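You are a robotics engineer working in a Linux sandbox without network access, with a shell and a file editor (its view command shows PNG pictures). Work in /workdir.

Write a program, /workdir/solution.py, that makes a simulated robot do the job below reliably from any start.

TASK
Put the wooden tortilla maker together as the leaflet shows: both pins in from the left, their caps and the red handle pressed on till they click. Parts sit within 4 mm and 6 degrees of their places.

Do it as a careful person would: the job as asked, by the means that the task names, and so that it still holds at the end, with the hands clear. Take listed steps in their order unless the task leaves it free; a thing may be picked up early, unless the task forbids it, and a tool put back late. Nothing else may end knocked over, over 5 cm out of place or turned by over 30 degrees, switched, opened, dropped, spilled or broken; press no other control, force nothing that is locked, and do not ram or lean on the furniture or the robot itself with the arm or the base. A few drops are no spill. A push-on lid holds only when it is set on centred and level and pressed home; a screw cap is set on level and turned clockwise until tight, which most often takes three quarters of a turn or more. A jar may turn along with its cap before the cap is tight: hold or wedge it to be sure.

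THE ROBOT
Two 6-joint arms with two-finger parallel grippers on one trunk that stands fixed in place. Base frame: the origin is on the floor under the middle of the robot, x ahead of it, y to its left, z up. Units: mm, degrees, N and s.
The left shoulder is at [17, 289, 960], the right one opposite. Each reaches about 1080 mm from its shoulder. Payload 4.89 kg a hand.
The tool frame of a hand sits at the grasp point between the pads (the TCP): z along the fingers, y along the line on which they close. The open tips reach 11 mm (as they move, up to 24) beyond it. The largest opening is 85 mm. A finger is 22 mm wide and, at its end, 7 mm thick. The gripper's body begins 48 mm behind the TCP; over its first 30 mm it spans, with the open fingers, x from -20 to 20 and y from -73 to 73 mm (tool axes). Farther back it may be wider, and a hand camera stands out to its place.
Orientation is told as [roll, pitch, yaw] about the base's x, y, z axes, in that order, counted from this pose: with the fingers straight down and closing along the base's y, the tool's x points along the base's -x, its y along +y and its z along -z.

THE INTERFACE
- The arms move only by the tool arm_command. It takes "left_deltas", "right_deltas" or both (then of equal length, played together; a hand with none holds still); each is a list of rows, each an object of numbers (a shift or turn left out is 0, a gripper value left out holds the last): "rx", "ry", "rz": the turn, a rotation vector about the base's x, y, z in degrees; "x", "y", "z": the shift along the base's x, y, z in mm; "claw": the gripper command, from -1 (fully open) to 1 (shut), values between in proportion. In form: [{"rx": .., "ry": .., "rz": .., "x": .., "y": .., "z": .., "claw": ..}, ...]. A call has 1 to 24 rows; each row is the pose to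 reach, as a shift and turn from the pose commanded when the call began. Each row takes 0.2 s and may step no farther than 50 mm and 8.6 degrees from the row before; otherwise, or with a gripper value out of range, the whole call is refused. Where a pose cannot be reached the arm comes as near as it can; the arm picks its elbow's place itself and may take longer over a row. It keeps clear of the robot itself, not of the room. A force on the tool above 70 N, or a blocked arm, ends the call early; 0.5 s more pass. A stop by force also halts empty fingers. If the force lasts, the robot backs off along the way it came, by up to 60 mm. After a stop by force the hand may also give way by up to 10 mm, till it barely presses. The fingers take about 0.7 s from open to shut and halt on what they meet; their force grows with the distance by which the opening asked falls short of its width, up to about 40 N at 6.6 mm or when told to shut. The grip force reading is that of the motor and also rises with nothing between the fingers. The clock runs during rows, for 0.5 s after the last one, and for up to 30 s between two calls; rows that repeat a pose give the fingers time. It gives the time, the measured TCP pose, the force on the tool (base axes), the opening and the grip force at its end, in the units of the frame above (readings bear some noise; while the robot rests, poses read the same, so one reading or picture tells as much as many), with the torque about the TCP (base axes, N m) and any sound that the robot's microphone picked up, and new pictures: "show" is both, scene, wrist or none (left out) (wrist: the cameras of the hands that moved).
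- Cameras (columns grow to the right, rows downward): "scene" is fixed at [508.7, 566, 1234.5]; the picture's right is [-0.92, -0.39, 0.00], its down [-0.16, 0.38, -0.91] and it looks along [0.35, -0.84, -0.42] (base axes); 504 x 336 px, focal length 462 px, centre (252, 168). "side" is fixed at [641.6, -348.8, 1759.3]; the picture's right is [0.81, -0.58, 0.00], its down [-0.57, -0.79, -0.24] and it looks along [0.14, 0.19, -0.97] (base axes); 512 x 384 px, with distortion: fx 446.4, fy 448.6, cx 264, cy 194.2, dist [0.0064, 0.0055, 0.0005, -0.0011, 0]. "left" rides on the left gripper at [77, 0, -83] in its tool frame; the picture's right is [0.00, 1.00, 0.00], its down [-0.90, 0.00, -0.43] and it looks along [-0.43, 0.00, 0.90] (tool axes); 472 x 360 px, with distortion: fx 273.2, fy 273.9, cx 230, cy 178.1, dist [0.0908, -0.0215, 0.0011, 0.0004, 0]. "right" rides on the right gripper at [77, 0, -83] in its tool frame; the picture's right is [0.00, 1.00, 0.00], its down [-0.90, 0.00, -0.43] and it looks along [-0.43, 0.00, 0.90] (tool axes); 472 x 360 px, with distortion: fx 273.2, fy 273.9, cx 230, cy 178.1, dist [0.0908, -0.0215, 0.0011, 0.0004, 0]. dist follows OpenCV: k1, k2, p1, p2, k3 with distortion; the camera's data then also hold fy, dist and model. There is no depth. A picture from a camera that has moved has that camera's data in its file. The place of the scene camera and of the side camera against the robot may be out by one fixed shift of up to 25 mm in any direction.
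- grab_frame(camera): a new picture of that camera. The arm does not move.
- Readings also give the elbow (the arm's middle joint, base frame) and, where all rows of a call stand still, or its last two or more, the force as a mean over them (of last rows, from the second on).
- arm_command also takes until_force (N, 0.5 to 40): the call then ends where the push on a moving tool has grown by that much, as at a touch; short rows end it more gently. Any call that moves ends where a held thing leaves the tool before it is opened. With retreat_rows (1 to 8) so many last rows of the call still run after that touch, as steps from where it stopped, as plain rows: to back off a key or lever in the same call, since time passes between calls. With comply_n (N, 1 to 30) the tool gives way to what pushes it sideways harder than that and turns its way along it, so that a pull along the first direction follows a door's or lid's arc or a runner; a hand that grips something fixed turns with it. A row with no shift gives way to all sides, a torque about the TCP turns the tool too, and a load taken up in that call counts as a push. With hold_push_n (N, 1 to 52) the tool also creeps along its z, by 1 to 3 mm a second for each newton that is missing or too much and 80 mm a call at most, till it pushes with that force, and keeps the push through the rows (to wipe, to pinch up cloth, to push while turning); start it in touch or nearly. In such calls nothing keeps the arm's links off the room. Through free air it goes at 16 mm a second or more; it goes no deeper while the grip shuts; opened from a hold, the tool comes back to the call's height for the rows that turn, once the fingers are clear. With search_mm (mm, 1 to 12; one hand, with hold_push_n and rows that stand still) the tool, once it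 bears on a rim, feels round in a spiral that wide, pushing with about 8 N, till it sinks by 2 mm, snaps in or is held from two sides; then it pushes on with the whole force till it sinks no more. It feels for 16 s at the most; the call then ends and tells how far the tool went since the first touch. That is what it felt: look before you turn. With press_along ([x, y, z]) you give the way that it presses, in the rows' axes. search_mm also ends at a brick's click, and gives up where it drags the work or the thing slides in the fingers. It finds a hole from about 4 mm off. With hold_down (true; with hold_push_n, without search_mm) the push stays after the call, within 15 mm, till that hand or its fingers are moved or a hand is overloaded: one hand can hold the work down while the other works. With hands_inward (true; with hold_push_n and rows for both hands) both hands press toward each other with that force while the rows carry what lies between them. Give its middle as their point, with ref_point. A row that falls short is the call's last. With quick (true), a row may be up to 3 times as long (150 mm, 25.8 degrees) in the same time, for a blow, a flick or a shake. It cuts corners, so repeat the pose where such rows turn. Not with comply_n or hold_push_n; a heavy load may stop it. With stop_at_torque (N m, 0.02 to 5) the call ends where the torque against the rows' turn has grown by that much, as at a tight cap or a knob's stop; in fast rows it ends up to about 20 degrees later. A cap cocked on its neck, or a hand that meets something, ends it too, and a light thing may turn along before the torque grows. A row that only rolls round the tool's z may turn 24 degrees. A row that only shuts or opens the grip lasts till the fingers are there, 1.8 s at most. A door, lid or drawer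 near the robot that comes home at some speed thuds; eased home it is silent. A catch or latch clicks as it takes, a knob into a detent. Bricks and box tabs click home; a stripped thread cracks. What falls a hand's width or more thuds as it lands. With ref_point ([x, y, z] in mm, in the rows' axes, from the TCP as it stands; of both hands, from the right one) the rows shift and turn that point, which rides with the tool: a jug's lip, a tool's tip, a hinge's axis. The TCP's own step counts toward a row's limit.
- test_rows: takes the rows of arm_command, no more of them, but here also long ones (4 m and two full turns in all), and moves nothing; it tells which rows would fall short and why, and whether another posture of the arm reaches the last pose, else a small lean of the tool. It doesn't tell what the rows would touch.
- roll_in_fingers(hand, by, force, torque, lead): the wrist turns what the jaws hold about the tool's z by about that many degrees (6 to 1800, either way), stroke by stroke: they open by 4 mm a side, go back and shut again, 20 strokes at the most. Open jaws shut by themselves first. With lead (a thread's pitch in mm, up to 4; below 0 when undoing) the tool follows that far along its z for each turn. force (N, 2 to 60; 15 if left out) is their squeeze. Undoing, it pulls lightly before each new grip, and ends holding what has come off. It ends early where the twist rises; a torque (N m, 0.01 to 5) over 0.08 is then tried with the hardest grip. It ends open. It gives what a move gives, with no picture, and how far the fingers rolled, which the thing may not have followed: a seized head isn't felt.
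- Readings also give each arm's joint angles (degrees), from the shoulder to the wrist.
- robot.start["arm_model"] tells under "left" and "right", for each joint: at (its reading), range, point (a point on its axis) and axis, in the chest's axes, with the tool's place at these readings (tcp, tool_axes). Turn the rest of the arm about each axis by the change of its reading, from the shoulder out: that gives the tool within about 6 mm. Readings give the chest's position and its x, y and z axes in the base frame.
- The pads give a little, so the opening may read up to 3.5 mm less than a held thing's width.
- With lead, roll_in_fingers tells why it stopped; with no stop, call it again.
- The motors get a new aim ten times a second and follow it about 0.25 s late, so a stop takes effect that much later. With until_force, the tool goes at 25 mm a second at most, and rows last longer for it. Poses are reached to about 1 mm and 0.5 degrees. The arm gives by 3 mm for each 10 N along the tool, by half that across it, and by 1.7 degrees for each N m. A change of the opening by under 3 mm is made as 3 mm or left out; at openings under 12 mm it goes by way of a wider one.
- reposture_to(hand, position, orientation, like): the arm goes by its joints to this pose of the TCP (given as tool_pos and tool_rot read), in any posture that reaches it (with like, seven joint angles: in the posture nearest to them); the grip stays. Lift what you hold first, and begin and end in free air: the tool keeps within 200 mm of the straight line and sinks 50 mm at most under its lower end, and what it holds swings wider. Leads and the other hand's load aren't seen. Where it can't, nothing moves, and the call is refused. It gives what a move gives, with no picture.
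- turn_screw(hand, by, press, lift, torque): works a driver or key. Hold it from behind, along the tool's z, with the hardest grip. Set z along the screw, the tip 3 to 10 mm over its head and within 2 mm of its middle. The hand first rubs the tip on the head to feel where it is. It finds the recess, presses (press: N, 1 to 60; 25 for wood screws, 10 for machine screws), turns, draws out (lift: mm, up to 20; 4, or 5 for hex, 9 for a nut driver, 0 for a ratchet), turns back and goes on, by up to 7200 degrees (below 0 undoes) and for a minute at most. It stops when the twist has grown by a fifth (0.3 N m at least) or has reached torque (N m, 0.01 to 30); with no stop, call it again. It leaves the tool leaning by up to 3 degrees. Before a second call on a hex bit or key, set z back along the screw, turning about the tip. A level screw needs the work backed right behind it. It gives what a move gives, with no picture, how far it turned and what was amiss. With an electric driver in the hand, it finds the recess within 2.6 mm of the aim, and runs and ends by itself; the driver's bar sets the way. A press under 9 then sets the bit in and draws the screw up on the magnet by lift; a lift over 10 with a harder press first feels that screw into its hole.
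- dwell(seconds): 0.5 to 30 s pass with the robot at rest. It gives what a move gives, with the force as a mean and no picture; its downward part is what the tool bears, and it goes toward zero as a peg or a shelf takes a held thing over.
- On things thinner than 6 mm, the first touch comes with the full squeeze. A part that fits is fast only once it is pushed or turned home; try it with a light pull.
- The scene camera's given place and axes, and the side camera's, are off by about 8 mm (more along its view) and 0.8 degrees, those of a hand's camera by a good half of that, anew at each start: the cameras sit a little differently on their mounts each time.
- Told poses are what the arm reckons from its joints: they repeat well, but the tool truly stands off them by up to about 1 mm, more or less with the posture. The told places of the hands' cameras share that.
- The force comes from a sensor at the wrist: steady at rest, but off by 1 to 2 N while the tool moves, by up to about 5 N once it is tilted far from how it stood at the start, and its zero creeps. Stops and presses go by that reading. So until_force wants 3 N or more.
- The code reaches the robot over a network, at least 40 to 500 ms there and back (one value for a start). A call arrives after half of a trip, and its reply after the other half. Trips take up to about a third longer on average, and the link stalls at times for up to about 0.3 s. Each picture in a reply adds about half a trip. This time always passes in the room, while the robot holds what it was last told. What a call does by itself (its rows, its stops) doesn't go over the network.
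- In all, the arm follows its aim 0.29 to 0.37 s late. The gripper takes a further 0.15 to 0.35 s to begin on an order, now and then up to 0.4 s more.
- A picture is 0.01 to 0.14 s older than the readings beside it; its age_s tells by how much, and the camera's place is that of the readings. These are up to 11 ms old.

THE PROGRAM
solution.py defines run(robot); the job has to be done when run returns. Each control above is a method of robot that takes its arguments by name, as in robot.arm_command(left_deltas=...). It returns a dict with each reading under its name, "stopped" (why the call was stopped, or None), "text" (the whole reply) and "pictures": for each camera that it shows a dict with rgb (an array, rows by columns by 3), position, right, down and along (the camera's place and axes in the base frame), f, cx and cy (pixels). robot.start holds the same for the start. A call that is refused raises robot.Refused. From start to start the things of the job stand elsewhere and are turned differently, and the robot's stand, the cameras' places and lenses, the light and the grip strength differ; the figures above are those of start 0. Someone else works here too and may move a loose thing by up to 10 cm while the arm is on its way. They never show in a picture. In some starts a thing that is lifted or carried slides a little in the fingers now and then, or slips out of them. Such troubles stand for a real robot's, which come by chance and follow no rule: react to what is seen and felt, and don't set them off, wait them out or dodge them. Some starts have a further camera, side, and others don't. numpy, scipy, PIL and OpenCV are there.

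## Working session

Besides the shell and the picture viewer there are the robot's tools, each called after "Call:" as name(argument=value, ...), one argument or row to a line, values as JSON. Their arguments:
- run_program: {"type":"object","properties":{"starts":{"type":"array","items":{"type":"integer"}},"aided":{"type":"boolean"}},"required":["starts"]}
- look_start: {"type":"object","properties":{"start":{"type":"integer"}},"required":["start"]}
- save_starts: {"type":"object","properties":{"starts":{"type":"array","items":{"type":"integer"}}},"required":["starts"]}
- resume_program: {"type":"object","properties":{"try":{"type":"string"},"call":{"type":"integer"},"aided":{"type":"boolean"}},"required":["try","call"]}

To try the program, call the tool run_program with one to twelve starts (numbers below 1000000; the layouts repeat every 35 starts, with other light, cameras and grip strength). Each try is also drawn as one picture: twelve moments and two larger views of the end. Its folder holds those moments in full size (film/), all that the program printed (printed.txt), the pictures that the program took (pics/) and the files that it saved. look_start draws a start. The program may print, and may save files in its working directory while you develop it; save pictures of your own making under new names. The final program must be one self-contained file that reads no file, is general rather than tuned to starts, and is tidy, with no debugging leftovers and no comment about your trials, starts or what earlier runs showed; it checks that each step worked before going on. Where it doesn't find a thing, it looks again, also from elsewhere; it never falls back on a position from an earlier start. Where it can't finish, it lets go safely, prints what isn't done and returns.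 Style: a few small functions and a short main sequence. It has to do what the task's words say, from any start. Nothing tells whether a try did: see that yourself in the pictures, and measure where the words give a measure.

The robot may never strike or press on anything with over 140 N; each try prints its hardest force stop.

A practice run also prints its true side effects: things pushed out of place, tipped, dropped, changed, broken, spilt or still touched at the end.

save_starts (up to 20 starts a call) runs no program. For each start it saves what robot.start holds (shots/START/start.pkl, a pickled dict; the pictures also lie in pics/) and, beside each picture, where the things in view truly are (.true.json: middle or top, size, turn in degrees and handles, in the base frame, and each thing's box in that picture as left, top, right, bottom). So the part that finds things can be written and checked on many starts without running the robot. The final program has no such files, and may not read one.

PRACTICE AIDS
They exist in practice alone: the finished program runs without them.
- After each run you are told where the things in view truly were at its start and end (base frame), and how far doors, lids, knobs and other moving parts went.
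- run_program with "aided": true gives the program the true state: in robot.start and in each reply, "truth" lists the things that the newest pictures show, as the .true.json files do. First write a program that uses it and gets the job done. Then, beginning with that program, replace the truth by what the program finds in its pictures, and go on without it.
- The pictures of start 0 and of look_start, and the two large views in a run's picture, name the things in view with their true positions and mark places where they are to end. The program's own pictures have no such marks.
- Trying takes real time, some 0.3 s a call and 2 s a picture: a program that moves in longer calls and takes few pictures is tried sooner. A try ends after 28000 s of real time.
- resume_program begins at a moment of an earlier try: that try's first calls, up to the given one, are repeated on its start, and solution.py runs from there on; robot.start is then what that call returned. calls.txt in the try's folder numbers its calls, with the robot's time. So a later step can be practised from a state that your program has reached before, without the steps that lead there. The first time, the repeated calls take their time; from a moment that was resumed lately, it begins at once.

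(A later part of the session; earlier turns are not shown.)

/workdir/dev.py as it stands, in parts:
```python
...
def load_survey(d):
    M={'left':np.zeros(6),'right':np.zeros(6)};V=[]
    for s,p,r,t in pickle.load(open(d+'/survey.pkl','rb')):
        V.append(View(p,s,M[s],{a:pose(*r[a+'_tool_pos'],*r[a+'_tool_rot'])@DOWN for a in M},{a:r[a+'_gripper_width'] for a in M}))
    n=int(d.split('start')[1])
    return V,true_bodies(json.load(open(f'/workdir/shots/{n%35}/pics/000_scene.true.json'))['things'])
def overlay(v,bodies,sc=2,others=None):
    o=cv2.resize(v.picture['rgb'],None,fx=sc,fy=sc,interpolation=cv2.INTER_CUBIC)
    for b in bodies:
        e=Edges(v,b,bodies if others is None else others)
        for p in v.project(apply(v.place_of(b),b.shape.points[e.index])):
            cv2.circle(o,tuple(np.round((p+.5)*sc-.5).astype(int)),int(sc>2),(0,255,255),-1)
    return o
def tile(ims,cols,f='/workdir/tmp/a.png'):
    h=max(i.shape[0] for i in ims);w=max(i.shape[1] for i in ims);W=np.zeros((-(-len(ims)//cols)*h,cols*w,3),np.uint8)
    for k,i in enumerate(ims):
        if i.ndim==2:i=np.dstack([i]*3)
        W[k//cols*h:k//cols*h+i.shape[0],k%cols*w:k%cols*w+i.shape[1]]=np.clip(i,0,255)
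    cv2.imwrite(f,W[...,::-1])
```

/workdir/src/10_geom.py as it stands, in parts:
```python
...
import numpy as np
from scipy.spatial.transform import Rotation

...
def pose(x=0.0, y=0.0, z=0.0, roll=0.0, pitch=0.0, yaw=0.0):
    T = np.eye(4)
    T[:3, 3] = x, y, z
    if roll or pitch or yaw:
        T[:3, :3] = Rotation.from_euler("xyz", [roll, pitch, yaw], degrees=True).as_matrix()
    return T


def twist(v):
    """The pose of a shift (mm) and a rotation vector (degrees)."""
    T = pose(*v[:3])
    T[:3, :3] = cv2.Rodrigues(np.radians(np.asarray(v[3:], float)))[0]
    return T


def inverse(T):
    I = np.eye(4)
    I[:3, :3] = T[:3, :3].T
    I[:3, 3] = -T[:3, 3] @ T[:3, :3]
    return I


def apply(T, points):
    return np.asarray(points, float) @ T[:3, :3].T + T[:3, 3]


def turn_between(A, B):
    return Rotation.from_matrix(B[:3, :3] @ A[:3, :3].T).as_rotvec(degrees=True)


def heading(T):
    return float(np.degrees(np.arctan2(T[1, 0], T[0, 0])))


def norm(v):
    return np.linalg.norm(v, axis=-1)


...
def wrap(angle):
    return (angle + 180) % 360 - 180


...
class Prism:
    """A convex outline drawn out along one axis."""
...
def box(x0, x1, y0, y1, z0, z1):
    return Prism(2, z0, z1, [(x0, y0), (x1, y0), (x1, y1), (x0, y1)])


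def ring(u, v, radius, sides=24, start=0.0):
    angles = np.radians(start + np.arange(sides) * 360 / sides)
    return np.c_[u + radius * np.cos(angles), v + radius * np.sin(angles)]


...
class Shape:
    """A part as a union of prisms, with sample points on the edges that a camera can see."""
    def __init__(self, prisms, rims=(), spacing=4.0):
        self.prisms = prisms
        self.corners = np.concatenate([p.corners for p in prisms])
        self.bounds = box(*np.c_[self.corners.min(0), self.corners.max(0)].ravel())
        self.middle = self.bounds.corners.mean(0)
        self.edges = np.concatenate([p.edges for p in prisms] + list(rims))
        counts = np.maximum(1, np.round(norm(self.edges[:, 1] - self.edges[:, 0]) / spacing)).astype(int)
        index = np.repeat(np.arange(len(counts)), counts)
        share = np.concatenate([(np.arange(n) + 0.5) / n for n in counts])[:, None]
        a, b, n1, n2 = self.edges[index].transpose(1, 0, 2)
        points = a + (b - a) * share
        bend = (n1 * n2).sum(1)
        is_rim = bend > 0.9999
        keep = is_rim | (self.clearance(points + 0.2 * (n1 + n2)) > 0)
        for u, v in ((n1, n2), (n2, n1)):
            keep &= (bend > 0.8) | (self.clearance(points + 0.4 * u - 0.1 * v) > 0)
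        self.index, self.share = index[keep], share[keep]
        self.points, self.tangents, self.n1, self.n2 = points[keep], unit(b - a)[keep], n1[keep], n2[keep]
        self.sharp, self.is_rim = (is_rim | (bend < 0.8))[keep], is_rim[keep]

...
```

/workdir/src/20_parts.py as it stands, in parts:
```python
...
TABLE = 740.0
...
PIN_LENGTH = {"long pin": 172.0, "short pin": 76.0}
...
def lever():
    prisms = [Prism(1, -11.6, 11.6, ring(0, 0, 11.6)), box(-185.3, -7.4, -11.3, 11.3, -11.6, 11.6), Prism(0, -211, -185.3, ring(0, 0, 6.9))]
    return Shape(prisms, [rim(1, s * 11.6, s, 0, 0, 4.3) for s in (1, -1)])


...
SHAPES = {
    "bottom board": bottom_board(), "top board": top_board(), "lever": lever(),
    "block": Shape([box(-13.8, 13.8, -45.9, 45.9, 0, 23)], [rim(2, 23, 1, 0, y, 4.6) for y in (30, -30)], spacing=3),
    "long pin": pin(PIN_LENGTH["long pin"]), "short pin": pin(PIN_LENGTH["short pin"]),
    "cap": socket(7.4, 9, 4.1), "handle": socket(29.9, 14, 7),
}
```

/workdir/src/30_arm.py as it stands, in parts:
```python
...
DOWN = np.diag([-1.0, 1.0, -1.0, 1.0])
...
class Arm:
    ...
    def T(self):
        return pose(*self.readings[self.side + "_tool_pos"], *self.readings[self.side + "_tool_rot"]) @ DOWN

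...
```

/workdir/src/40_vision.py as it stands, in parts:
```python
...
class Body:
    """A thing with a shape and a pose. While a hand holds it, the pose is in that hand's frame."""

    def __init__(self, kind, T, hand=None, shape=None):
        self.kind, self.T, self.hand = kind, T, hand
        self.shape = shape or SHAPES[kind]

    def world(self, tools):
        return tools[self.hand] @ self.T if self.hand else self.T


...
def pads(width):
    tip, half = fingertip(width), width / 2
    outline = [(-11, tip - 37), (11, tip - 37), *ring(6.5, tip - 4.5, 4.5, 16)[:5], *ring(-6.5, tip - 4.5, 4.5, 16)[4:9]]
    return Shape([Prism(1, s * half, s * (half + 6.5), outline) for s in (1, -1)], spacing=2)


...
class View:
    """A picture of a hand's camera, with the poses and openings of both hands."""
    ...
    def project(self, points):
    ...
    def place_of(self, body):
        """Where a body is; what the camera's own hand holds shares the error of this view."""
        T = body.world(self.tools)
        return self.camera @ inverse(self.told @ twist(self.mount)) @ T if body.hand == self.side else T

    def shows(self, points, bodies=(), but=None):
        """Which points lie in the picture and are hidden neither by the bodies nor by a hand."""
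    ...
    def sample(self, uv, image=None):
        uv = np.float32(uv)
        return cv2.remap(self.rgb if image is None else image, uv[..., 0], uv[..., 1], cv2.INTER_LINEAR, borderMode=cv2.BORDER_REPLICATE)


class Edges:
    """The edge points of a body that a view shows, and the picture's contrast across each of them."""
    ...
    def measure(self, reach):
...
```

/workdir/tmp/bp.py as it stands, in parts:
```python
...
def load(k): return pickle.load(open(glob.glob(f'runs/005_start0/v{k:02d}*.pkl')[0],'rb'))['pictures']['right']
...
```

View /workdir/tmp/a.png

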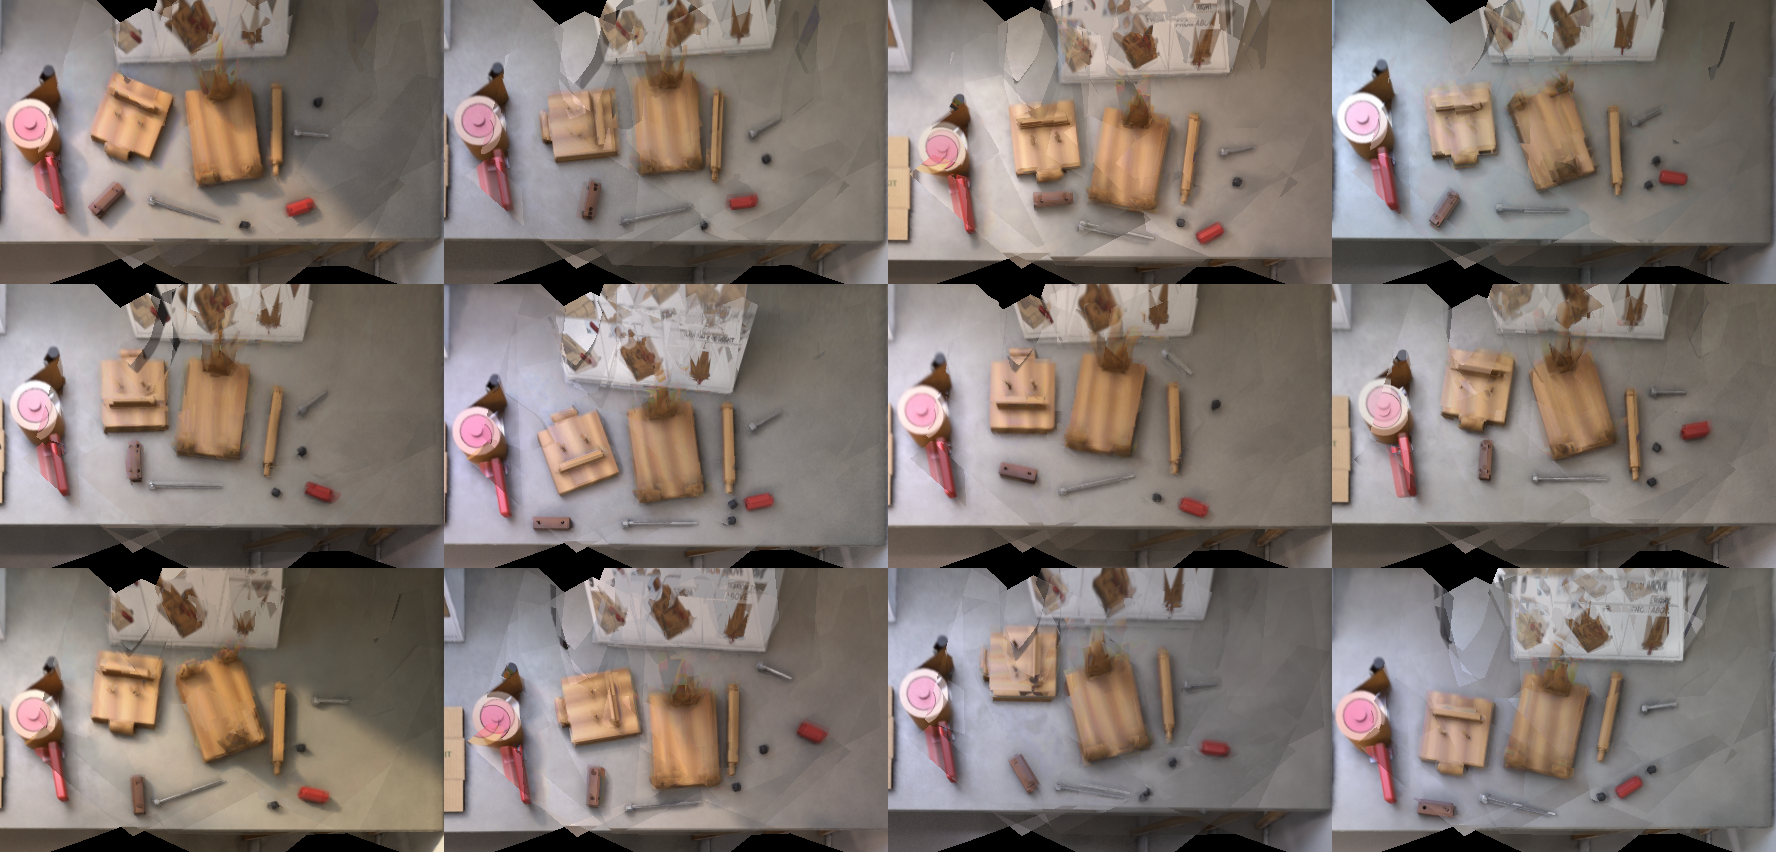

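```bash
cd /workdir; cat > src/45_fit.py <<'E'


FLAT = np.array([1.0, 1, 0, 0, 0, 1])
MOUNT_SPREAD = np.array([4, 4, 4, 0.4, 0.4, 0.4])
VIEW_SPREAD = np.array([0.3, 0.3, 0.3, 0.03, 0.03, 0.03])


def pivot(body):
    """The frame about which a body is varied: between the pads if it is held, else at its middle."""
    return pose(z=16) if body.hand else body.T @ pose(*body.shape.middle)


def vary(body, by):
    frame = pivot(body)
    body.T = frame @ twist(by) @ inverse(frame) @ body.T


def body_slopes(edges):
    return edges.slopes(edges.view.place_of(edges.body) @ inverse(edges.body.T) @ pivot(edges.body))


def gather(views, bodies, others):
    found = [Edges(view, body, others) for view in views for body in bodies]
    return [e for e in found if len(e.index) > 5]


def align(views, body, span, others=()):
    """Moves a body, within the span, to where most of its edges meet contrast."""
    edges = gather(views, [body], others)
    if not edges:
        return
    for e in edges:
        e.measure(24)
    every = slice(None, None, 1 + sum(len(e.index) for e in edges) // 600)
    slopes = np.float32(np.concatenate([body_slopes(e) for e in edges])[every] * span)
    merit = np.concatenate([e.contrast / (e.contrast + 15) * e.trust[:, None] for e in edges])[every]
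    best, rng = np.zeros((1, 6)), np.random.default_rng(0)
    for scale, blur in ((1, 2.0), (0.3, 1.0), (0.1, 0.5)):
        tries = np.clip(np.resize(best, (2000, 6)) + rng.uniform(-scale, scale, (2000, 6)), -1, 1)
        columns = np.clip(2 * np.float32(tries) @ slopes.T + merit.shape[1] / 2, 0, merit.shape[1] - 1).astype(np.int32)
        scores = ndimage.gaussian_filter1d(merit, blur)[np.arange(len(merit)), columns].sum(1)
        best = tries[np.argsort(-scores * (1 - 0.02 * ((tries * (span > 0)) ** 2).sum(1)))[:8]]
    vary(body, best[0] * span)


def fit(views, spreads, others=(), reaches=(3, 2, 2), calibrate=False):
    """Least squares on the edges: the bodies' poses, a small error of each view and, if asked, the cameras' mounts."""
    edges = gather(views, spreads, others)
    unknown = {**spreads, **{view: VIEW_SPREAD for view in views}}
    mounts = {view.side: view.mount for view in views if calibrate}
    if calibrate:
        unknown.update({side: MOUNT_SPREAD for side in mounts})
        edges += [Edges(view, view.pads[view.side], others) for view in views]
    slot = {key: slice(6 * i, 6 * i + 6) for i, key in enumerate(unknown)}
    scale = np.concatenate(list(unknown.values()))
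    total = np.zeros(len(scale))
    for reach in reaches if edges else ():
        rows, misses, weights = [], [], []
        for e in edges:
            e.measure(reach)
            miss, clarity = e.peaks()
            J = np.zeros((len(miss), len(scale)))
            if e.body in slot:
                J[:, slot[e.body]] = body_slopes(e)
            if e.body.hand != e.view.side:
                J[:, slot[e.view]] = -e.slopes(e.view.camera)
            if calibrate:
                J[:, slot[e.view.side]] = -e.slopes(e.view.camera)
            rows.append(J * scale)
            misses.append(miss)
            weights.append(clarity * e.trust)
        J, miss, weight, step = np.concatenate(rows), np.concatenate(misses), np.concatenate(weights), np.zeros(len(scale))
        for width in (0.5, 0.3, 0.22, 0.22):
            weighted = J.T * (0.7 * weight / (1 + ((miss - J @ step) / (width * reach)) ** 2))
            step = np.linalg.solve(weighted @ J + np.eye(len(scale)), weighted @ miss - total)
        total += step
        step *= scale
        for body in spreads:
            vary(body, step[slot[body]])
        for view in views:
            view.error += step[slot[view]]
        for side, mount in mounts.items():
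            mount += step[slot[side]]


def match(views, body, others=(), rims_only=False):
    """The share of a body's visible edges that the pictures bear out."""
    hit, total = 0.0, 5.0
    for e in gather(views, [body], others):
        e.measure(2)
        miss, clarity = e.peaks()
        weight = e.trust * (body.shape.is_rim[e.index] if rims_only else 1)
        hit += (weight * clarity * np.exp(-miss ** 2)).sum()
        total += weight.sum()
    return hit / total
E
cat > src/50_find.py <<'E'


# ---------------------------------------------------------------- finding parts on the table

CELL = 2.5
LYING = {
    "bottom board": pose(), "top board": pose(), "block": pose(), "lever": pose(z=12), "cap": pose(z=9), "handle": pose(z=14),
    "long pin": pose(z=8.8, pitch=1.6), "short pin": pose(z=8.8, pitch=3.7),
}


def lying(kind, x, y, yaw):
    return pose(x, y, TABLE, yaw=yaw) @ LYING[kind]


def silhouette(shape, to_cells, size):
    mask = np.zeros(size, np.uint8)
    for prism in shape.prisms:
        cv2.fillConvexPoly(mask, cv2.convexHull(np.int32(np.round(to_cells(prism.corners)[:, 1::-1] * 16))), 1, shift=4)
    return mask


def grown(mask, mm):
    return cv2.distanceTransform(np.uint8(mask == 0), cv2.DIST_L2, 5) * CELL <= mm


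class TopView:
    """Pictures laid onto the table's plane, as maps of what each cell looks like."""

    def __init__(self, views, low, high):
        self.low = np.array(low, float)
        xy = np.stack(np.meshgrid(*(np.arange(a, b, CELL) for a, b in zip(low, high)), indexing="ij"), -1)
        self.xy, self.size = xy, xy.shape[:2]
        points = np.insert(xy, 2, TABLE + 9, axis=2)
        layers = np.array([self.layer(view, points) for view in views])
        count = np.isfinite(layers[..., 0]).sum(0)
        ranked = np.sort(layers, axis=0)
        middle = [np.take_along_axis(ranked, np.maximum(k, 0)[None, ..., None], 0)[0] for k in ((count - 1) // 2, count // 2)]
        self.seen = count > 0
        self.red_green, self.green_blue, self.light, self.darkness, self.detail = np.moveaxis(np.nan_to_num(np.mean(middle, axis=0)), -1, 0)

    @staticmethod
    def layer(view, points):
        uv, shown = view.project(points), view.shows(points.reshape(-1, 3)).reshape(points.shape[:2])
        log = np.log(view.rgb + 10)
        grey = log.mean(2)
        around = cv2.morphologyEx(cv2.GaussianBlur(grey, (0, 0), 1.5), cv2.MORPH_CLOSE, np.ones((41, 41), np.uint8))
        detail = abs(cv2.GaussianBlur(grey, (0, 0), 0.8) - cv2.GaussianBlur(grey, (0, 0), 2.5))
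        maps = log[..., 0] - log[..., 1], log[..., 1] - log[..., 2], grey, around - grey, cv2.GaussianBlur(detail, (0, 0), 1.2)
        layer = np.dstack([view.sample(uv, cv2.GaussianBlur(m, (0, 0), 0.8)) for m in maps])
        plain = shown & (abs(layer[..., 0] + layer[..., 1]) < 0.4)
        if plain.any():
            layer -= np.median(layer[plain], axis=0)
        return np.where(shown[..., None], layer, np.nan)

    def cells(self, points):
        return (points[..., :2] - self.low) / CELL

    def covered(self, bodies):
        mask = np.zeros(self.size, bool)
        for b in bodies:
            mask |= silhouette(b.shape, lambda p: self.cells(apply(b.T, p)), self.size) > 0
        return mask

    def likeness(self, kind):
        def ramp(value, start, end):
            return np.clip((value - start) / (end - start), 0, 1)
        warm, red = self.red_green + self.green_blue, self.red_green - self.green_blue
        if kind == "handle":
            return ramp(red, 0.2, 0.6)
        if kind == "block":
            return ramp(self.red_green, 0.05, 0.2) * ramp(red, -0.02, 0.08)
        if kind == "cap":
            return ramp(self.darkness, 0.15, 0.6) * ramp(self.red_green, 0.25, 0.1)
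        if kind in PIN_LENGTH:
            return ramp(self.detail, 0.004, 0.04) * ramp(warm, 0.35, 0.2)
        return ramp(warm, 0.12, 0.4) * ramp(red, 0.4, 0.2)

    def guesses(self, kind, taken, count):
        """The poses at which a part's outline best matches the map, away from the bodies already taken."""
        shape, free = SHAPES[kind], ~grown(self.covered(taken), 6)
        likeness = np.float32(self.likeness(kind) * free)
        half = int((norm(shape.corners - shape.middle).max() + 16) / CELL)
        yaws, scores = np.arange(0, 180, 45 if kind == "cap" else 4), []
        for yaw in yaws:
            inside = silhouette(shape, lambda p: apply(pose(yaw=yaw), p - shape.middle) / CELL + half, (2 * half + 1,) * 2)
            around = grown(inside, 14) & ~grown(inside, 4)
            scores.append(cv2.filter2D(likeness, -1, np.float32(inside / inside.sum() - around / around.sum()), borderType=cv2.BORDER_CONSTANT))
        score, yaw = np.max(scores, axis=0) * free, yaws[np.argmax(scores, axis=0)]
        peaks = np.argwhere((score == ndimage.maximum_filter(score, max(7, half // 2))) & (score > 0.2))
        peaks = sorted(map(tuple, peaks), key=lambda cell: -score[cell])[:count]
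        return [(score[cell], self.xy[cell], yaw[cell]) for cell in peaks]


def settle(views, body, others, span):
    """Fits a part that lies on the table; returns how well it matches."""
    turn = min(25.0, np.degrees(span / norm(body.shape.corners - body.shape.middle).max()))
    align(views, body, FLAT * [span, span, 0, 0, 0, turn], others)
    if turn > 8:
        align(views, body, FLAT * [2, 2, 0, 0, 0, turn / 2], others)
    fit(views, {body: FLAT * [3, 3, 0, 0, 0, turn]}, others)
    body.T = lying(body.kind, *body.T[:2, 3], heading(body.T))
    return match(views, body, others)


def find(kind, views, top, others, span=7):
    """The best supported place of a part, or None."""
    best, best_merit = None, 0.12
    for likeness, (x, y), yaw in top.guesses(kind, others, 4):
        if likeness * 0.8 < best_merit:
            break
        for turn in {"cap": (0, 45, 90, 135), "block": (0,), "top board": (0, 90, 180, 270)}.get(kind, (0, 180)):
            body = Body(kind, lying(kind, x, y, yaw + turn) @ pose(-SHAPES[kind].middle[0]))
            body.T = lying(kind, *body.T[:2, 3], yaw + turn)
            errors = [view.error.copy() for view in views]
            merit = likeness * settle(views, body, others, span)
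            log("   ", kind, round(likeness, 2), round(merit / likeness, 2), body.T[:2, 3].round(), round(heading(body.T)))  #DBG
            for view, error in zip(views, errors):
                view.error = error
            if merit > best_merit:
                best, best_merit = body, merit
    return best
E
sed -i 's/^from scipy.spatial.transform/from scipy import ndimage\nfrom scipy.spatial.transform/' src/10_geom.py
cat >> dev.py <<'E'
def log(*a):
    if VERB: print(*a)
VERB=False
def err(b,B):
    t=min((t for t in B if t.kind==b.kind),key=lambda t:norm(t.T[:3,3]-b.T[:3,3]))
    d=apply(b.T,b.shape.middle)-apply(t.T,t.shape.middle);a=wrap(heading(b.T)-heading(t.T))
    if b.kind in('block','cap','handle'):a=wrap(2*a)/2
    return f'{d[0]:.1f},{d[1]:.1f},{a:.0f}'
E
cat > tmp/det.py <<'E'
exec(open('dev.py').read())
VERB=len(sys.argv)>1
for d in sorted(glob.glob('runs/007_start'+(sys.argv[1] if VERB else '*'))):
    V,B=load_survey(d);t0=time.time()
    fit(V,{},reaches=(16,12,8,5,3,2),calibrate=True)
    m0=[V[0].mount.copy(),V[-1].mount.copy()]
    top=TopView(V,(560,-720),(1200,330));F=[]
    for k in('bottom board','top board','lever'):F.append(find(k,V,top,F,18))
    fit(V,{b:FLAT*5 for b in F},F,(4,3,2,2),calibrate=True)
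    top=TopView(V,(560,-720),(1200,330))
    for k in('handle','block','cap','cap','long pin','short pin'):
        b=find(k,V,top,F,12 if 'pin' in k else 7)
        if b:F.append(b)
        else:print('MISSING',k)
    print(d[13:],f'{time.time()-t0:.0f}s',' '.join(f'{b.kind[:3]} {err(b,B)}({match(V,b,F):.2f})' for b in F))
    if VERB:
        print(np.round(m0,2),V[0].mount.round(2),V[-1].mount.round(2),[match([v],v.pads[v.side]).round(2) for v in V])
        tile([top.likeness(k)[::-1,::-1]*255 for k in('lever','handle','block','cap','long pin')],3)
        tile([overlay(v,[v.pads[v.side]],3)[640:] for v in (V[1],V[6])],1,'tmp/b.png')
E
python3 tmp/det.py 0
```

```text
    bottom board 0.68 0.2 [951.  -1.] 157
    bottom board 0.68 0.25 [944.   1.] -21
    bottom board 0.67 0.74 [ 908. -231.] 8
    bottom board 0.67 0.37 [ 908. -231.] -172
    top board 0.65 0.47 [1046.  -37.] 159
    top board 0.65 0.3 [992.  87.] -112
    top board 0.65 0.38 [883.  26.] -21
    top board 0.65 0.32 [920. -91.] 69
    lever 0.77 0.7 [1023. -361.] 0
    lever 0.77 0.6 [ 830. -362.] -180
    handle 0.96 0.75 [ 729. -419.] 108
    handle 0.96 0.73 [ 729. -419.] -72
    block 0.94 0.9 [751.  59.] 45
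    cap 0.91 0.48 [ 992. -467.] 19
    cap 0.91 0.56 [ 992. -467.] 103
    cap 0.91 0.55 [ 992. -466.] 111
    cap 0.91 0.47 [ 992. -468.] -161
    cap 0.89 0.42 [ 689. -285.] 65
    cap 0.89 0.57 [ 689. -284.] 81
    cap 0.89 0.33 [ 686. -283.] 117
    cap 0.89 0.39 [ 689. -285.] -173
    cap 0.65 0.19 [ 868. -342.] 103
    cap 0.65 0.21 [ 876. -344.] 131
    cap 0.65 0.21 [ 875. -343.] -154
    cap 0.65 0.15 [ 876. -344.] -100
    cap 0.89 0.42 [ 689. -285.] 65
    cap 0.89 0.57 [ 689. -284.] 81
    cap 0.89 0.33 [ 686. -283.] 117
    cap 0.89 0.39 [ 689. -285.] -173
    cap 0.65 0.19 [ 868. -342.] 103
    cap 0.65 0.21 [ 876. -344.] 131
    cap 0.65 0.21 [ 875. -343.] -154
    cap 0.65 0.15 [ 876. -344.] -100
    long pin 0.78 0.33 [ 647. -223.] 89
    long pin 0.78 0.33 [648. -67.] -90
    long pin 0.77 0.58 [650. 160.] 90
    long pin 0.77 0.58 [650. 307.] -90
    long pin 0.77 0.52 [649.  95.] 89
    long pin 0.77 0.56 [649. 251.] -89
    long pin 0.76 0.37 [648. -16.] 89
    long pin 0.76 0.43 [649. 138.] -90
    short pin 0.78 0.3 [ 647. -219.] 89
    short pin 0.78 0.33 [ 648. -164.] -90
    short pin 0.76 0.25 [ 648. -187.] 89
    short pin 0.76 0.28 [ 648. -126.] -89
    short pin 0.76 0.36 [ 733. -115.] 73
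    short pin 0.76 0.51 [751. -58.] -107
    short pin 0.75 0.39 [770. 329.] 177
    short pin 0.75 0.35 [715. 332.] -1
t0 7s bot 0.2,-0.0,-0(0.76) top 24.6,-8.9,179(0.51) lev -0.0,0.2,0(0.74) han 0.1,0.8,1(0.74) blo 0.3,0.5,-0(0.87) cap -0.7,0.4,8(0.55) cap 0.4,-0.4,12(0.56) lon -77.3,362.5,17(0.58) sho -171.8,363.2,-14(0.45)
[[-4.18 -2.61 -1.34  0.08 -0.    0.14]
 [-0.95  2.28  2.28  0.01 -0.1  -0.15]] [-4.54 -2.48 -1.51  0.16  0.14  0.09] [-0.22  1.98  2.43 -0.12 -0.4  -0.01] [np.float64(0.5), np.float64(0.63), np.float64(0.21), np.float64(0.69), np.float64(0.8), np.float64(0.78), np.float64(0.47), np.float64(0.69)]/workdir/src/50_find.py:24: RuntimeWarning: overflow encountered in multiply
  return cv2.distanceTransform(np.uint8(mask == 0), cv2.DIST_L2, 5) * CELL <= mm
```

View /workdir/tmp/b.png

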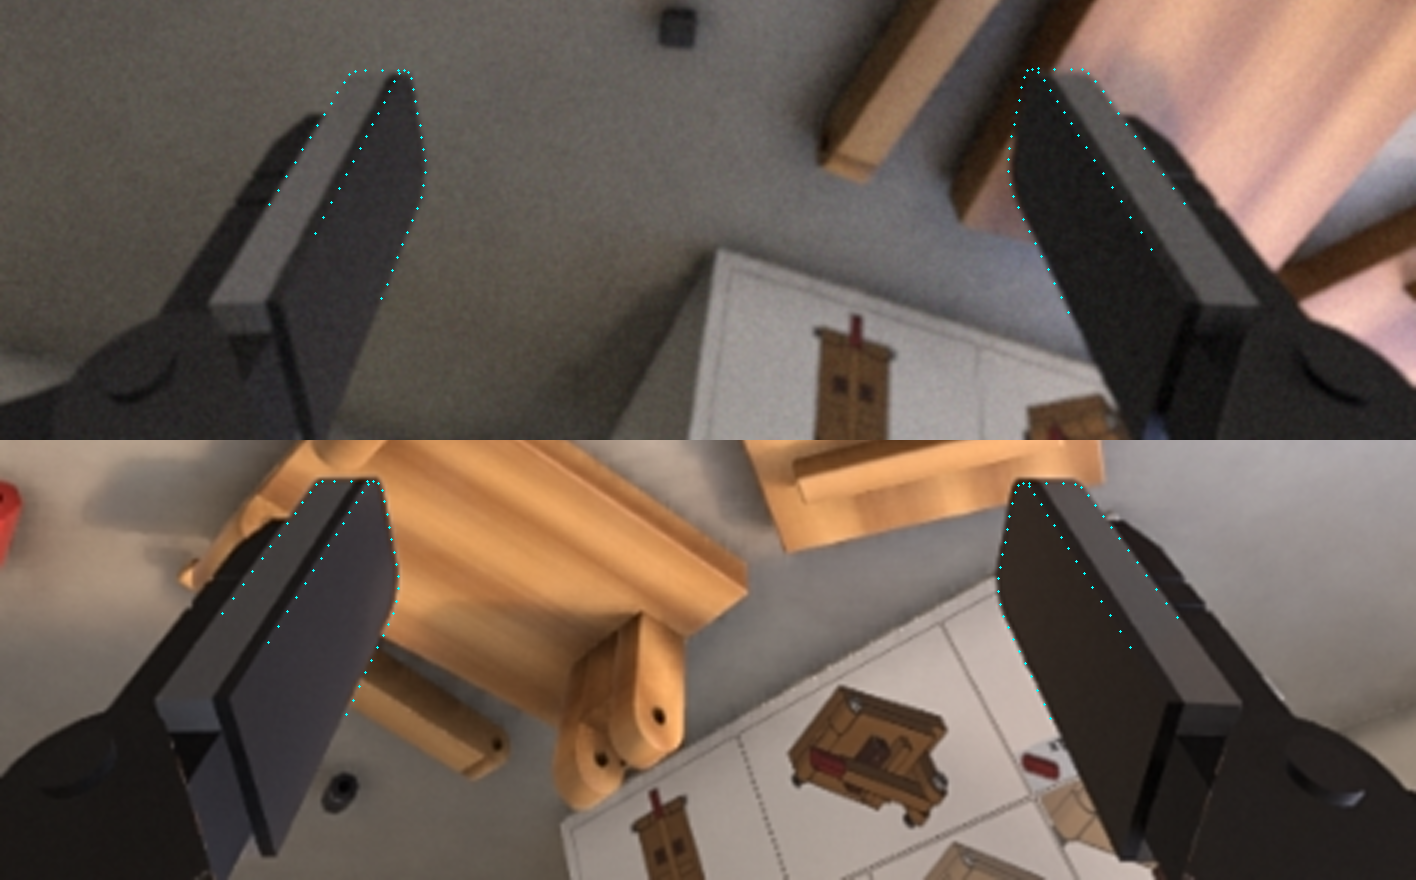

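```bash
cd /workdir; cat > tmp/pad.py <<'E'
exec(open('dev.py').read())
M=np.array([-3.85,-2.75,-1.5,.1,.03,.1]);V=[]
for f in sorted(glob.glob('runs/005_start0/v*.pkl')):
    c=pickle.load(open(f,'rb'))['pictures']['right']
    V.append(c)
S,B=load_survey('runs/007_start0')
for v in S: print((inverse(v.tools[v.side])@v.told)[:3,3].round(2),turn_between(np.eye(4),inverse(v.tools[v.side])@v.told).round(2))
for v in S[:5]:v.mount[:]=M
for v in S[:5]:
    b=v.pads['right'];b.shape.sharp[:]=False
res={}
for v in S[:5]:
    e=Edges(v,v.pads['right'],[]);e.measure(3);m,c=e.peaks()
    for i,mm,cc,r in zip(e.index,m,c,norm(e.rate)):
        if cc>.6:res.setdefault(i,[]).append(mm/r)
print(' '.join(f'{b.shape.points[i].round().astype(int)}{np.median(r):.2f}' for i,r in sorted(res.items())))
ims=[]
for n in (0,34,20):
    V,B=load_survey(f'runs/007_start{n}');fit(V,{},reaches=(16,12,8,5,3,2),calibrate=True)
    top=TopView(V,(560,-720),(1200,330))
    ims+=[top.likeness(k)[::-1,::-1]*255 for k in('lever','block','long pin')]+[(top.light[::-1,::-1]*200+128)]
tile(ims,4)
E
python3 tmp/pad.py
```

```text
[ 77.41   0.4  -82.68] [-20.02 -20.    88.36]
[ 76.86   0.78 -82.63] [-20.02 -20.04  88.44]
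[ 7.718e+01  1.000e-02 -8.257e+01] [-20.   -20.07  88.34]
[ 76.7    0.75 -82.43] [-19.85 -19.85  88.51]
[ 76.72   0.42 -82.57] [-19.9  -19.89  88.32]
[ 77.07   0.74 -83.22] [-19.93 -20.14  88.37]
[ 77.32   0.35 -82.5 ] [-19.89 -20.04  88.34]
[ 76.66   0.19 -83.49] [-20.   -19.84  88.49]
[ 9 43 10]-0.29 [ 7 43 11]-0.27 [ 5 43 11]-0.29 [ 3 43 11]-0.31 [ 1 43 11]-0.39 [-1 43 11]-0.34 [-3 43 11]-0.28 [-5 43 11]-0.30 [-7 43 11]-0.45 [-9 43 10]-0.56 [-10  43   9]-0.56 [-11  43   7]-0.48 [-11  43   5]-0.45 [-11  43   3]-0.49 [-11  43   1]-0.54 [-11  43  -1]-0.52 [-11  43  -3]-0.51 [-11  43  -5]-0.48 [-11  43  -7]-0.42 [-11  43  -9]-0.58 [-11  43 -11]-0.54 [ 11  49 -17]0.21 [ 11  49 -15]0.55 [ 11  49 -13]0.55 [ 11  49 -11]0.54 [11 49 -9]0.53 [11 49 -7]0.53 [11 49 -5]0.53 [11 49 -3]0.49 [11 49 -1]0.65 [11 49  1]0.58 [11 49  3]0.60 [11 49  5]0.56 [11 49  7]0.42 [10 49  9]0.19 [10 44 10]0.09 [10 46 10]0.16 [10 48 10]-0.04 [ 11 -49 -15]-0.30 [ 11 -49 -13]-0.30 [ 11 -49 -11]-0.26 [ 11 -49  -9]-0.33 [ 11 -49  -7]-0.25 [ 11 -49  -5]-0.30 [ 11 -49  -3]-0.30 [ 11 -49  -1]-0.26 [ 11 -49   1]-0.05 [ 11 -49   3]-0.09 [ 11 -49   5]-0.09 [ 11 -49   7]-0.36 [ 10 -49   9]-0.14 [  9 -43  10]0.19 [  7 -43  11]0.39 [  5 -43  11]0.48 [  3 -43  11]0.52 [  1 -43  11]0.50 [ -1 -43  11]0.49 [ -3 -43  11]0.49 [ -5 -43  11]0.53 [ -7 -43  11]0.44 [ -9 -43  10]0.39 [-10 -43   9]0.39 [-11 -43   7]0.44 [-11 -43   5]0.39 [-11 -43   3]0.32 [-11 -43   1]0.29 [-11 -43  -1]0.34 [-11 -43  -3]0.12 [-11 -43  -5]0.11 [-11 -43  -7]0.21 [-11 -43  -9]0.29 [ 10 -48  10]0.05 [ 10 -46  10]-0.32 [ 10 -44  10]-0.02
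```

View /workdir/tmp/a.png

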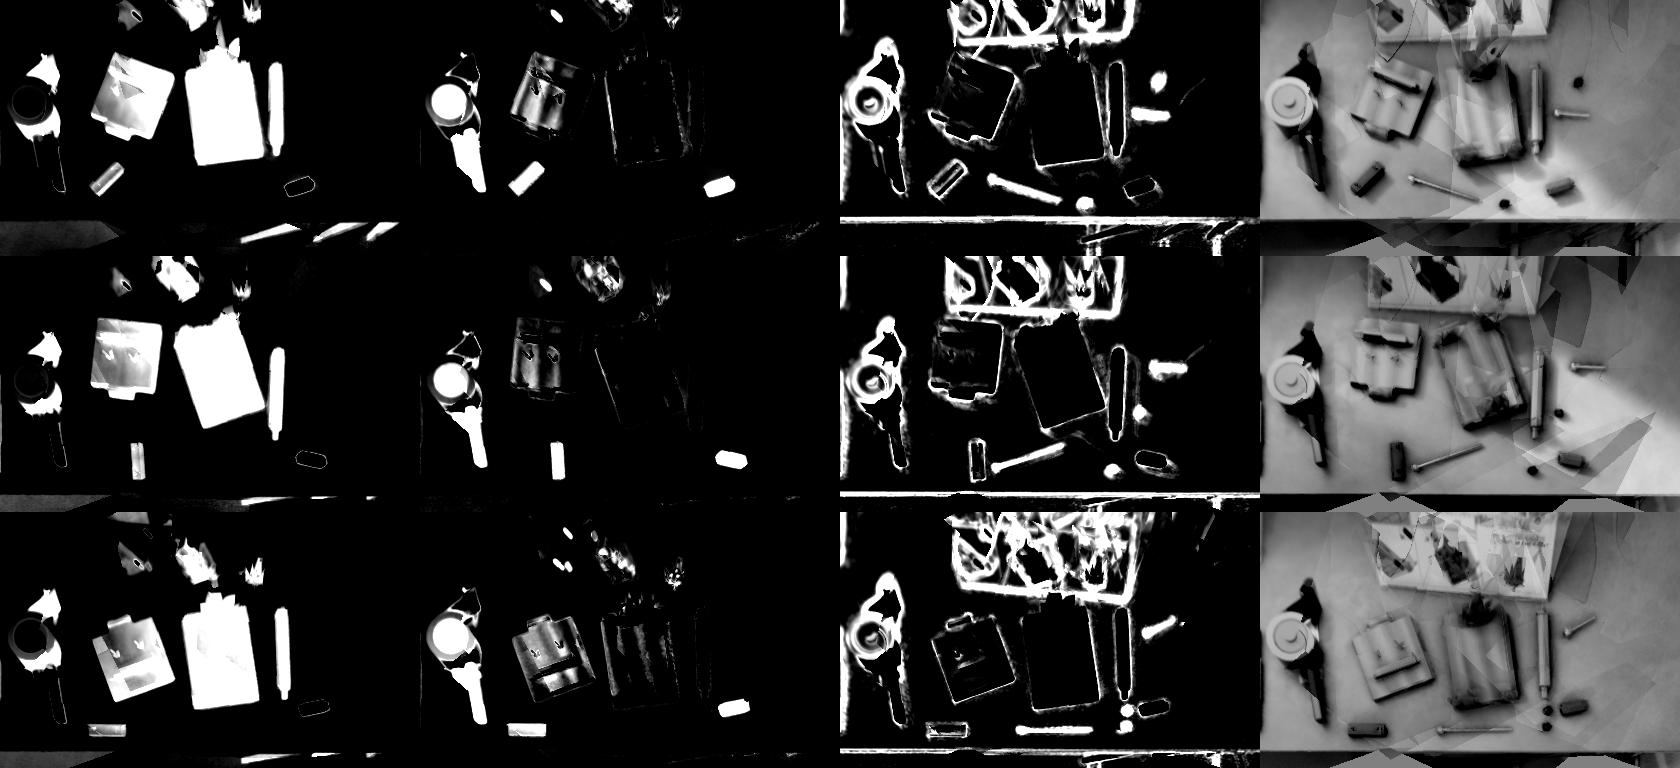

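```bash
cd /workdir; python3 - <<'E'
import re
def sub(f,a,b):
    s=open(f).read();assert a in s,(f,a);open(f,'w').write(s.replace(a,b))
sub('src/10_geom.py',"self.middle = self.bounds.corners.mean(0)","self.middle = prisms[0].corners.mean(0)\n        self.radius = norm(self.corners - self.middle).max()")
sub('src/20_parts.py',"[Prism(1, -11.6, 11.6, ring(0, 0, 11.6)), box(-185.3, -7.4, -11.3, 11.3, -11.6, 11.6),","[box(-185.3, -7.4, -11.3, 11.3, -11.6, 11.6), Prism(1, -11.6, 11.6, ring(0, 0, 11.6)),")
f='src/40_vision.py'
sub(f,'''    """A thing with a shape and a pose. While a hand holds it, the pose is in that hand's frame."""

    def __init__(self, kind, T, hand=None, shape=None):
        self.kind, self.T, self.hand = kind, T, hand
        self.shape = shape or SHAPES[kind]

    def world(self, tools):
        return tools[self.hand] @ self.T if self.hand else self.T
''','''    """A thing with a shape and a pose: in the base frame, or in that of the hand or the body that carries it."""

    def __init__(self, kind, T, hand=None, shape=None):
        self.kind, self.T, self.hand, self.on = kind, T, hand, None
        self.shape = shape or SHAPES[kind]

    def world(self, tools=None):
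        return tools[self.hand] @ self.T if self.hand else self.on.T @ self.T if self.on else self.T
''')
sub(f,'''    return Shape([Prism(1, s * half, s * (half + 6.5), outline) for s in (1, -1)], spacing=2)
''','''    shape = Shape([Prism(1, s * half, s * (half + 6.6), outline) for s in (1, -1)], spacing=2)
    shape.sharp[:] = False
    return shape
''')
f='src/45_fit.py'
sub(f,'''def body_slopes(edges):
    return edges.slopes(edges.view.place_of(edges.body) @ inverse(edges.body.T) @ pivot(edges.body))


def gather(views, bodies, others):
''','''def body_slopes(edges, body):
    return edges.slopes(edges.view.place_of(body) @ inverse(body.T) @ pivot(body))


def gather(views, bodies, others):
    """The visible edges of the bodies and of what is mounted on them."""
    bodies = [*bodies, *(b for b in others if b.on in bodies and b not in bodies)]
''')
sub(f,"body_slopes(e) for e","body_slopes(e, body) for e")
sub(f,'''            if e.body in slot:
                J[:, slot[e.body]] = body_slopes(e)
''','''            for body in {e.body, e.body.on} & slot.keys():
                J[:, slot[body]] = body_slopes(e, body)
''')
f='src/50_find.py'
sub(f,"cv2.DIST_L2, 5) * CELL <= mm","cv2.DIST_L2, 5) <= mm / CELL")
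sub(f,"apply(b.T, p)","apply(b.world(), p)")
sub(f,"int((norm(shape.corners - shape.middle).max() + 16) / CELL)","int((shape.radius + 16) / CELL)")
sub(f,"shape, free = SHAPES[kind], ~grown(self.covered(taken), 6)","shape, free = SHAPES[kind], ~grown(self.covered(taken), 6) & self.seen")
s=open(f).read();s=s[:s.index("\n\ndef settle")]+'''
    def table_edge(self, before):
        """Where the table begins: the strongest line across the map that lies before the given x."""
        lines = self.likeness("long pin").mean(1) * (self.xy[:, 0, 0] < before)
        rise = np.gradient(ndimage.gaussian_filter1d(np.median(self.light, axis=1), 1.5))
        return self.xy[np.argmax(lines * (0.02 + abs(rise)) * self.seen.mean(1) ** 4), 0, 0]

    def leaflet(self, beyond, boards):
        """The leaflet's stand, from the bright line of its lower edge."""
        rise = np.clip(np.gradient(ndimage.gaussian_filter(self.light, 1), axis=0), -0.05, 0.05)
        rise = np.float32(rise * self.likeness("long pin") * ~grown(self.covered(boards), 15))
        best = -np.inf, None
        for yaw in range(-20, 21):
            end = np.round(apply(pose(yaw=yaw), [0, LEAFLET_WIDTH / 2 / CELL, 0])[1::-1]).astype(int)
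            line = cv2.line(np.zeros((201, 201), np.float32), 100 - end, 100 + end, 1)
            score = cv2.filter2D(rise, -1, line, borderType=cv2.BORDER_CONSTANT) * (self.xy[..., 0] > beyond)
            if score.max() > best[0]:
                best = score.max(), pose(*self.xy.reshape(-1, 2)[score.argmax()], TABLE, yaw=yaw)
        half = LEAFLET_WIDTH / 2 + 30
        return Body("leaflet", best[1], shape=Shape([Prism(1, -half, half, [(0, 0), (130, 290), (300, 290), (300, 0)])], spacing=15))

    def clutter(self, known):
        """Large things on the table that are no part of the kit."""
        busy = np.max([self.likeness(kind) for kind in ("lever", "block", "long pin")], axis=0) > 0.6
        busy = ndimage.binary_fill_holes(busy & ~grown(self.covered(known), 20))
        labels, count = ndimage.label(grown(~grown(~busy, 13), 10))
        blobs = [np.float32(self.xy[labels == i + 1]) for i in range(count)]
        outlines = [cv2.approxPolyDP(cv2.convexHull(b), 3, True)[:, 0] for b in blobs if len(b) * CELL ** 2 > 11000]
        return [Body("clutter", pose(z=TABLE), shape=Shape([Prism(2, 0, 65, outline)], spacing=10)) for outline in outlines]


def settle(views, body, others, span):
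    """Fits a part that lies on the table; returns how well it matches."""
    turn = min(25.0, np.degrees(span / body.shape.radius))
    errors = [view.error.copy() for view in views]
    align(views, body, FLAT * [span, span, 0, 0, 0, turn], others)
    if turn > 8:
        align(views, body, FLAT * [2, 2, 0, 0, 0, turn / 2], others)
    fit(views, {body: FLAT * [3, 3, 0, 0, 0, turn]}, others)
    body.T = lying(body.kind, *body.T[:2, 3], heading(body.T))
    quality = match(views, body, others)
    for view, error in zip(views, errors):
        view.error = error
    return quality


def find(body, views, top, others, span):
    """Sets a part's pose to its best supported place on the table; returns how well that is supported."""
    best_merit, best_pose = 0.0, body.T
    for likeness, (x, y), yaw in top.guesses(body.kind, [b for b in others if body not in (b, b.on) and not b.hand], 4):
        if likeness * 0.8 < best_merit:
            break
        for turn in {"cap": (0, 45, 90, 135), "block": (0,), "top board": (0, 90, 180, 270)}.get(body.kind, (0, 180)):
            origin = apply(pose(x, y, yaw=yaw + turn), -body.shape.middle)
            body.T = lying(body.kind, *origin[:2], yaw + turn)
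            merit = likeness * settle(views, body, others, span)
            vlog("   ", body.kind, round(likeness, 2), round(merit / likeness, 2), body.T[:2, 3].round(), round(heading(body.T)))  #DBG
            if merit > best_merit:
                best_merit, best_pose = merit, body.T
    body.T = best_pose
    return best_merit


class Scene:
    """The parts of the kit and what else stands on the table."""

    AREA = (540, -720), (1220, 340)

    def __init__(self):
        self.parts = [Body(kind, None) for kind in ("bottom board", "top board", "lever", "handle", "block", "cap", "cap", "long pin", "short pin")]
        self.base = self.parts[0]
        self.fixtures = []

    @property
    def bodies(self):
        return [part for part in self.parts if part.T is not None] + self.fixtures

    @property
    def loose(self):
        return [part for part in self.parts[1:] if part.T is not None and not part.on and not part.hand]

    def map_room(self, views):
        """Calibrates the cameras on the fingers and the boards, and finds the table's edge and what is in the way."""
        fit(views, {}, reaches=(22, 16, 12, 8, 5, 3, 2), calibrate=True)
        top, boards = TopView(views, *self.AREA), []
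        for board in self.parts[:2]:
            if find(board, views, top, boards, 18) < FOUND:
                return False
            boards.append(board)
        fit(views, {board: FLAT * 5 for board in boards}, boards, (4, 3, 2, 2), calibrate=True)
        edge = top.table_edge(self.base.T[0, 3] - 110)
        self.fixtures = [Body("floor", pose(edge, 0, TABLE), shape=Shape([box(-400, 0, -1000, 600, -60, -50)], spacing=50)),
                         top.leaflet(self.base.T[0, 3] + 60, boards)]
        self.fixtures += top.clutter(boards + self.fixtures)
        return True

    def find_all(self, views):
        """Finds every part that is neither mounted nor held; those not found lose their pose."""
        top = TopView(views, *self.AREA)
        wanted = [part for part in self.parts if not part.on and not part.hand]
        for part in wanted:
            part.T = None
        for part in wanted:
            riders = [b for b in self.parts if b.on is part]
            merit = find(part, views, top, self.bodies, 18 if "board" in part.kind else 12 if "pin" in part.kind else 7)
            log("found", part.kind, round(merit, 2), truth_error(part))  #DBG
            if merit < FOUND:
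                part.T = None
                if riders:
                    return
'''
s=s.replace("CELL = 2.5\n","CELL = 2.5\nFOUND = 0.14\nLEAFLET_WIDTH = 430.0\n")
open(f,'w').write(s)
E
cat >> dev.py <<'E'
vlog=log
def truth_error(p):return ''
E
cat > tmp/det.py <<'E'
exec(open('dev.py').read())
VERB=len(sys.argv)>1;ims=[]
for d in sorted(glob.glob('runs/007_start'+(sys.argv[1] if VERB else '*'))):
    V,B=load_survey(d);t0=time.time()
    st=pickle.load(open('shots/%s/start.pkl'%d.split('start')[1],'rb'))
    for v in V:
        s=v.side;C=inverse(pose(*st[s+'_tool_pos'],*st[s+'_tool_rot'])@DOWN)@View(st['pictures'][s],s,0,{},{}).told;v.tools[s]=v.told@inverse(C)
    S=Scene();S.map_room(V);S.find_all(V);F=[p for p in S.parts if p.T is not None]
    print(d[14:],f'{time.time()-t0:.0f}s',' '.join(f'{b.kind[:3]} {err(b,B)}({match(V,b,F):.2f})' for b in F).replace('(0.','(.'),S.fixtures[0].T[0,3])
    top=TopView(V,*S.AREA);im=np.dstack([top.light*150+128]*3)
    for b in S.bodies:
        m=top.covered([b]);im[grown(m,3)&~m]=(255,0,0)
    ims.append(im[::-1,::-1])
tile(ims,4)
E
python3 tmp/det.py
```

```text
0 10s bot 0.3,0.0,-0(.76) top -0.1,0.6,-0(.77) lev -0.0,0.3,0(.72) han 0.2,0.8,1(.72) blo 0.4,0.5,-0(.89) cap -0.9,0.7,14(.55) cap 0.3,-0.3,11(.56) lon 3.9,12.2,-1(.41) sho 182.0,343.1,10(.37) 652.5
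1 8s bot 0.0,0.4,0(.77) top 0.2,0.9,-1(.81) lev 0.3,0.4,0(.74) han 0.8,0.5,1(.74) blo 0.7,0.5,0(.85) cap 0.1,1.1,14(.62) cap 0.2,0.8,11(.62) lon 379.4,83.6,-7(.55) sho 236.5,802.9,-131(.36) 650.0
11 8s bot 0.5,-0.8,-0(.75) top 0.6,-0.0,-0(.76) lev 0.1,0.0,0(.74) han -0.4,0.1,2(.73) blo 0.2,-0.3,0(.88) cap 0.1,-0.3,12(.61) cap 0.7,-0.3,12(.59) lon 391.6,-112.9,-169(.51) sho -222.1,265.1,153(.39) 602.5
15 8s bot 0.0,0.8,-0(.76) top -0.0,-0.4,0(.74) lev 0.4,-0.1,-0(.73) han -0.1,0.3,1(.78) blo -0.3,-0.2,0(.88) cap -0.1,0.7,12(.63) cap -0.1,0.8,12(.58) lon 379.9,-181.4,1(.49) sho -254.3,245.4,-29(.34) 650.0
2 9s bot -0.2,0.6,0(.76) top -0.5,-0.5,0(.79) lev -0.7,0.8,-0(.73) han -0.1,1.1,1(.73) blo -0.7,-0.1,-0(.81) cap -0.1,0.4,11(.58) cap -0.5,1.2,11(.60) lon 358.4,-177.3,-0(.53) sho -217.9,285.1,-37(.42) 650.0
20 7s bot -0.1,0.3,0(.77) top 0.3,0.2,0(.80) lev -0.6,0.6,0(.76) han -0.2,0.8,2(.71) blo -0.0,0.5,0(.84) cap -0.6,0.4,12(.67) cap -0.8,0.9,13(.64) lon -6.4,15.2,177(.43) sho 69.9,138.1,154(.38) 597.5
3 8s bot 0.6,-0.5,-0(.74) top 0.1,-0.8,-0(.81) lev 1.2,0.4,-0(.72) han 0.7,-0.0,2(.77) blo 0.9,-0.9,-0(.84) cap 0.6,-0.3,13(.61) cap 0.3,-0.7,11(.58) lon 356.7,78.9,-10(.56) sho -295.4,165.4,51(.29) 650.0
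30 8s bot 0.2,0.5,-0(.75) top 0.6,-0.1,0(.75) lev 0.7,0.4,-0(.72) han -0.0,1.7,1(.82) blo 0.0,-0.3,0(.79) cap 0.7,0.9,13(.71) cap -0.2,0.4,13(.61) lon 350.9,-119.8,-2(.50) sho 142.0,392.6,-1(.43) 652.5
34 8s bot 0.1,0.4,-0(.75) top 0.1,1.1,1(.78) lev 0.7,1.1,-0(.71) han -0.1,0.7,1(.65) blo 0.3,-0.2,-0(.81) cap -0.0,1.2,14(.57) cap -0.2,0.7,13(.67) lon 474.9,469.8,-111(.45) sho 129.2,201.5,3(.35) 602.5
5 8s bot -1.1,1.0,-0(.79) top -0.2,0.7,0(.84) lev -0.4,0.3,-1(.75) han -0.0,1.4,1(.73) blo -0.6,0.3,0(.87) cap -1.0,0.8,11(.64) cap -0.6,0.9,14(.62) lon 381.5,-143.3,170(.47) sho -328.1,234.9,-158(.32) 602.5
7 8s bot -0.6,-0.0,0(.72) top 0.0,-0.0,-1(.80) lev -0.4,-0.2,-0(.71) han -0.1,0.0,2(.77) blo 0.6,-0.8,-0(.81) cap 0.1,-0.0,12(.57) cap -0.4,0.9,15(.55) lon 420.2,-154.7,10(.49) sho -273.1,236.0,160(.41) 650.0
8 8s bot 0.6,0.6,0(.76) top -15.7,3.2,0(.40) lev 0.5,0.7,-0(.76) han 0.4,0.7,2(.83) blo 1.1,0.6,0(.88) cap 0.3,1.5,13(.64) cap 0.7,0.8,13(.61) lon 363.5,-303.2,-169(.37) sho -264.0,324.7,-24(.36) 597.5
```

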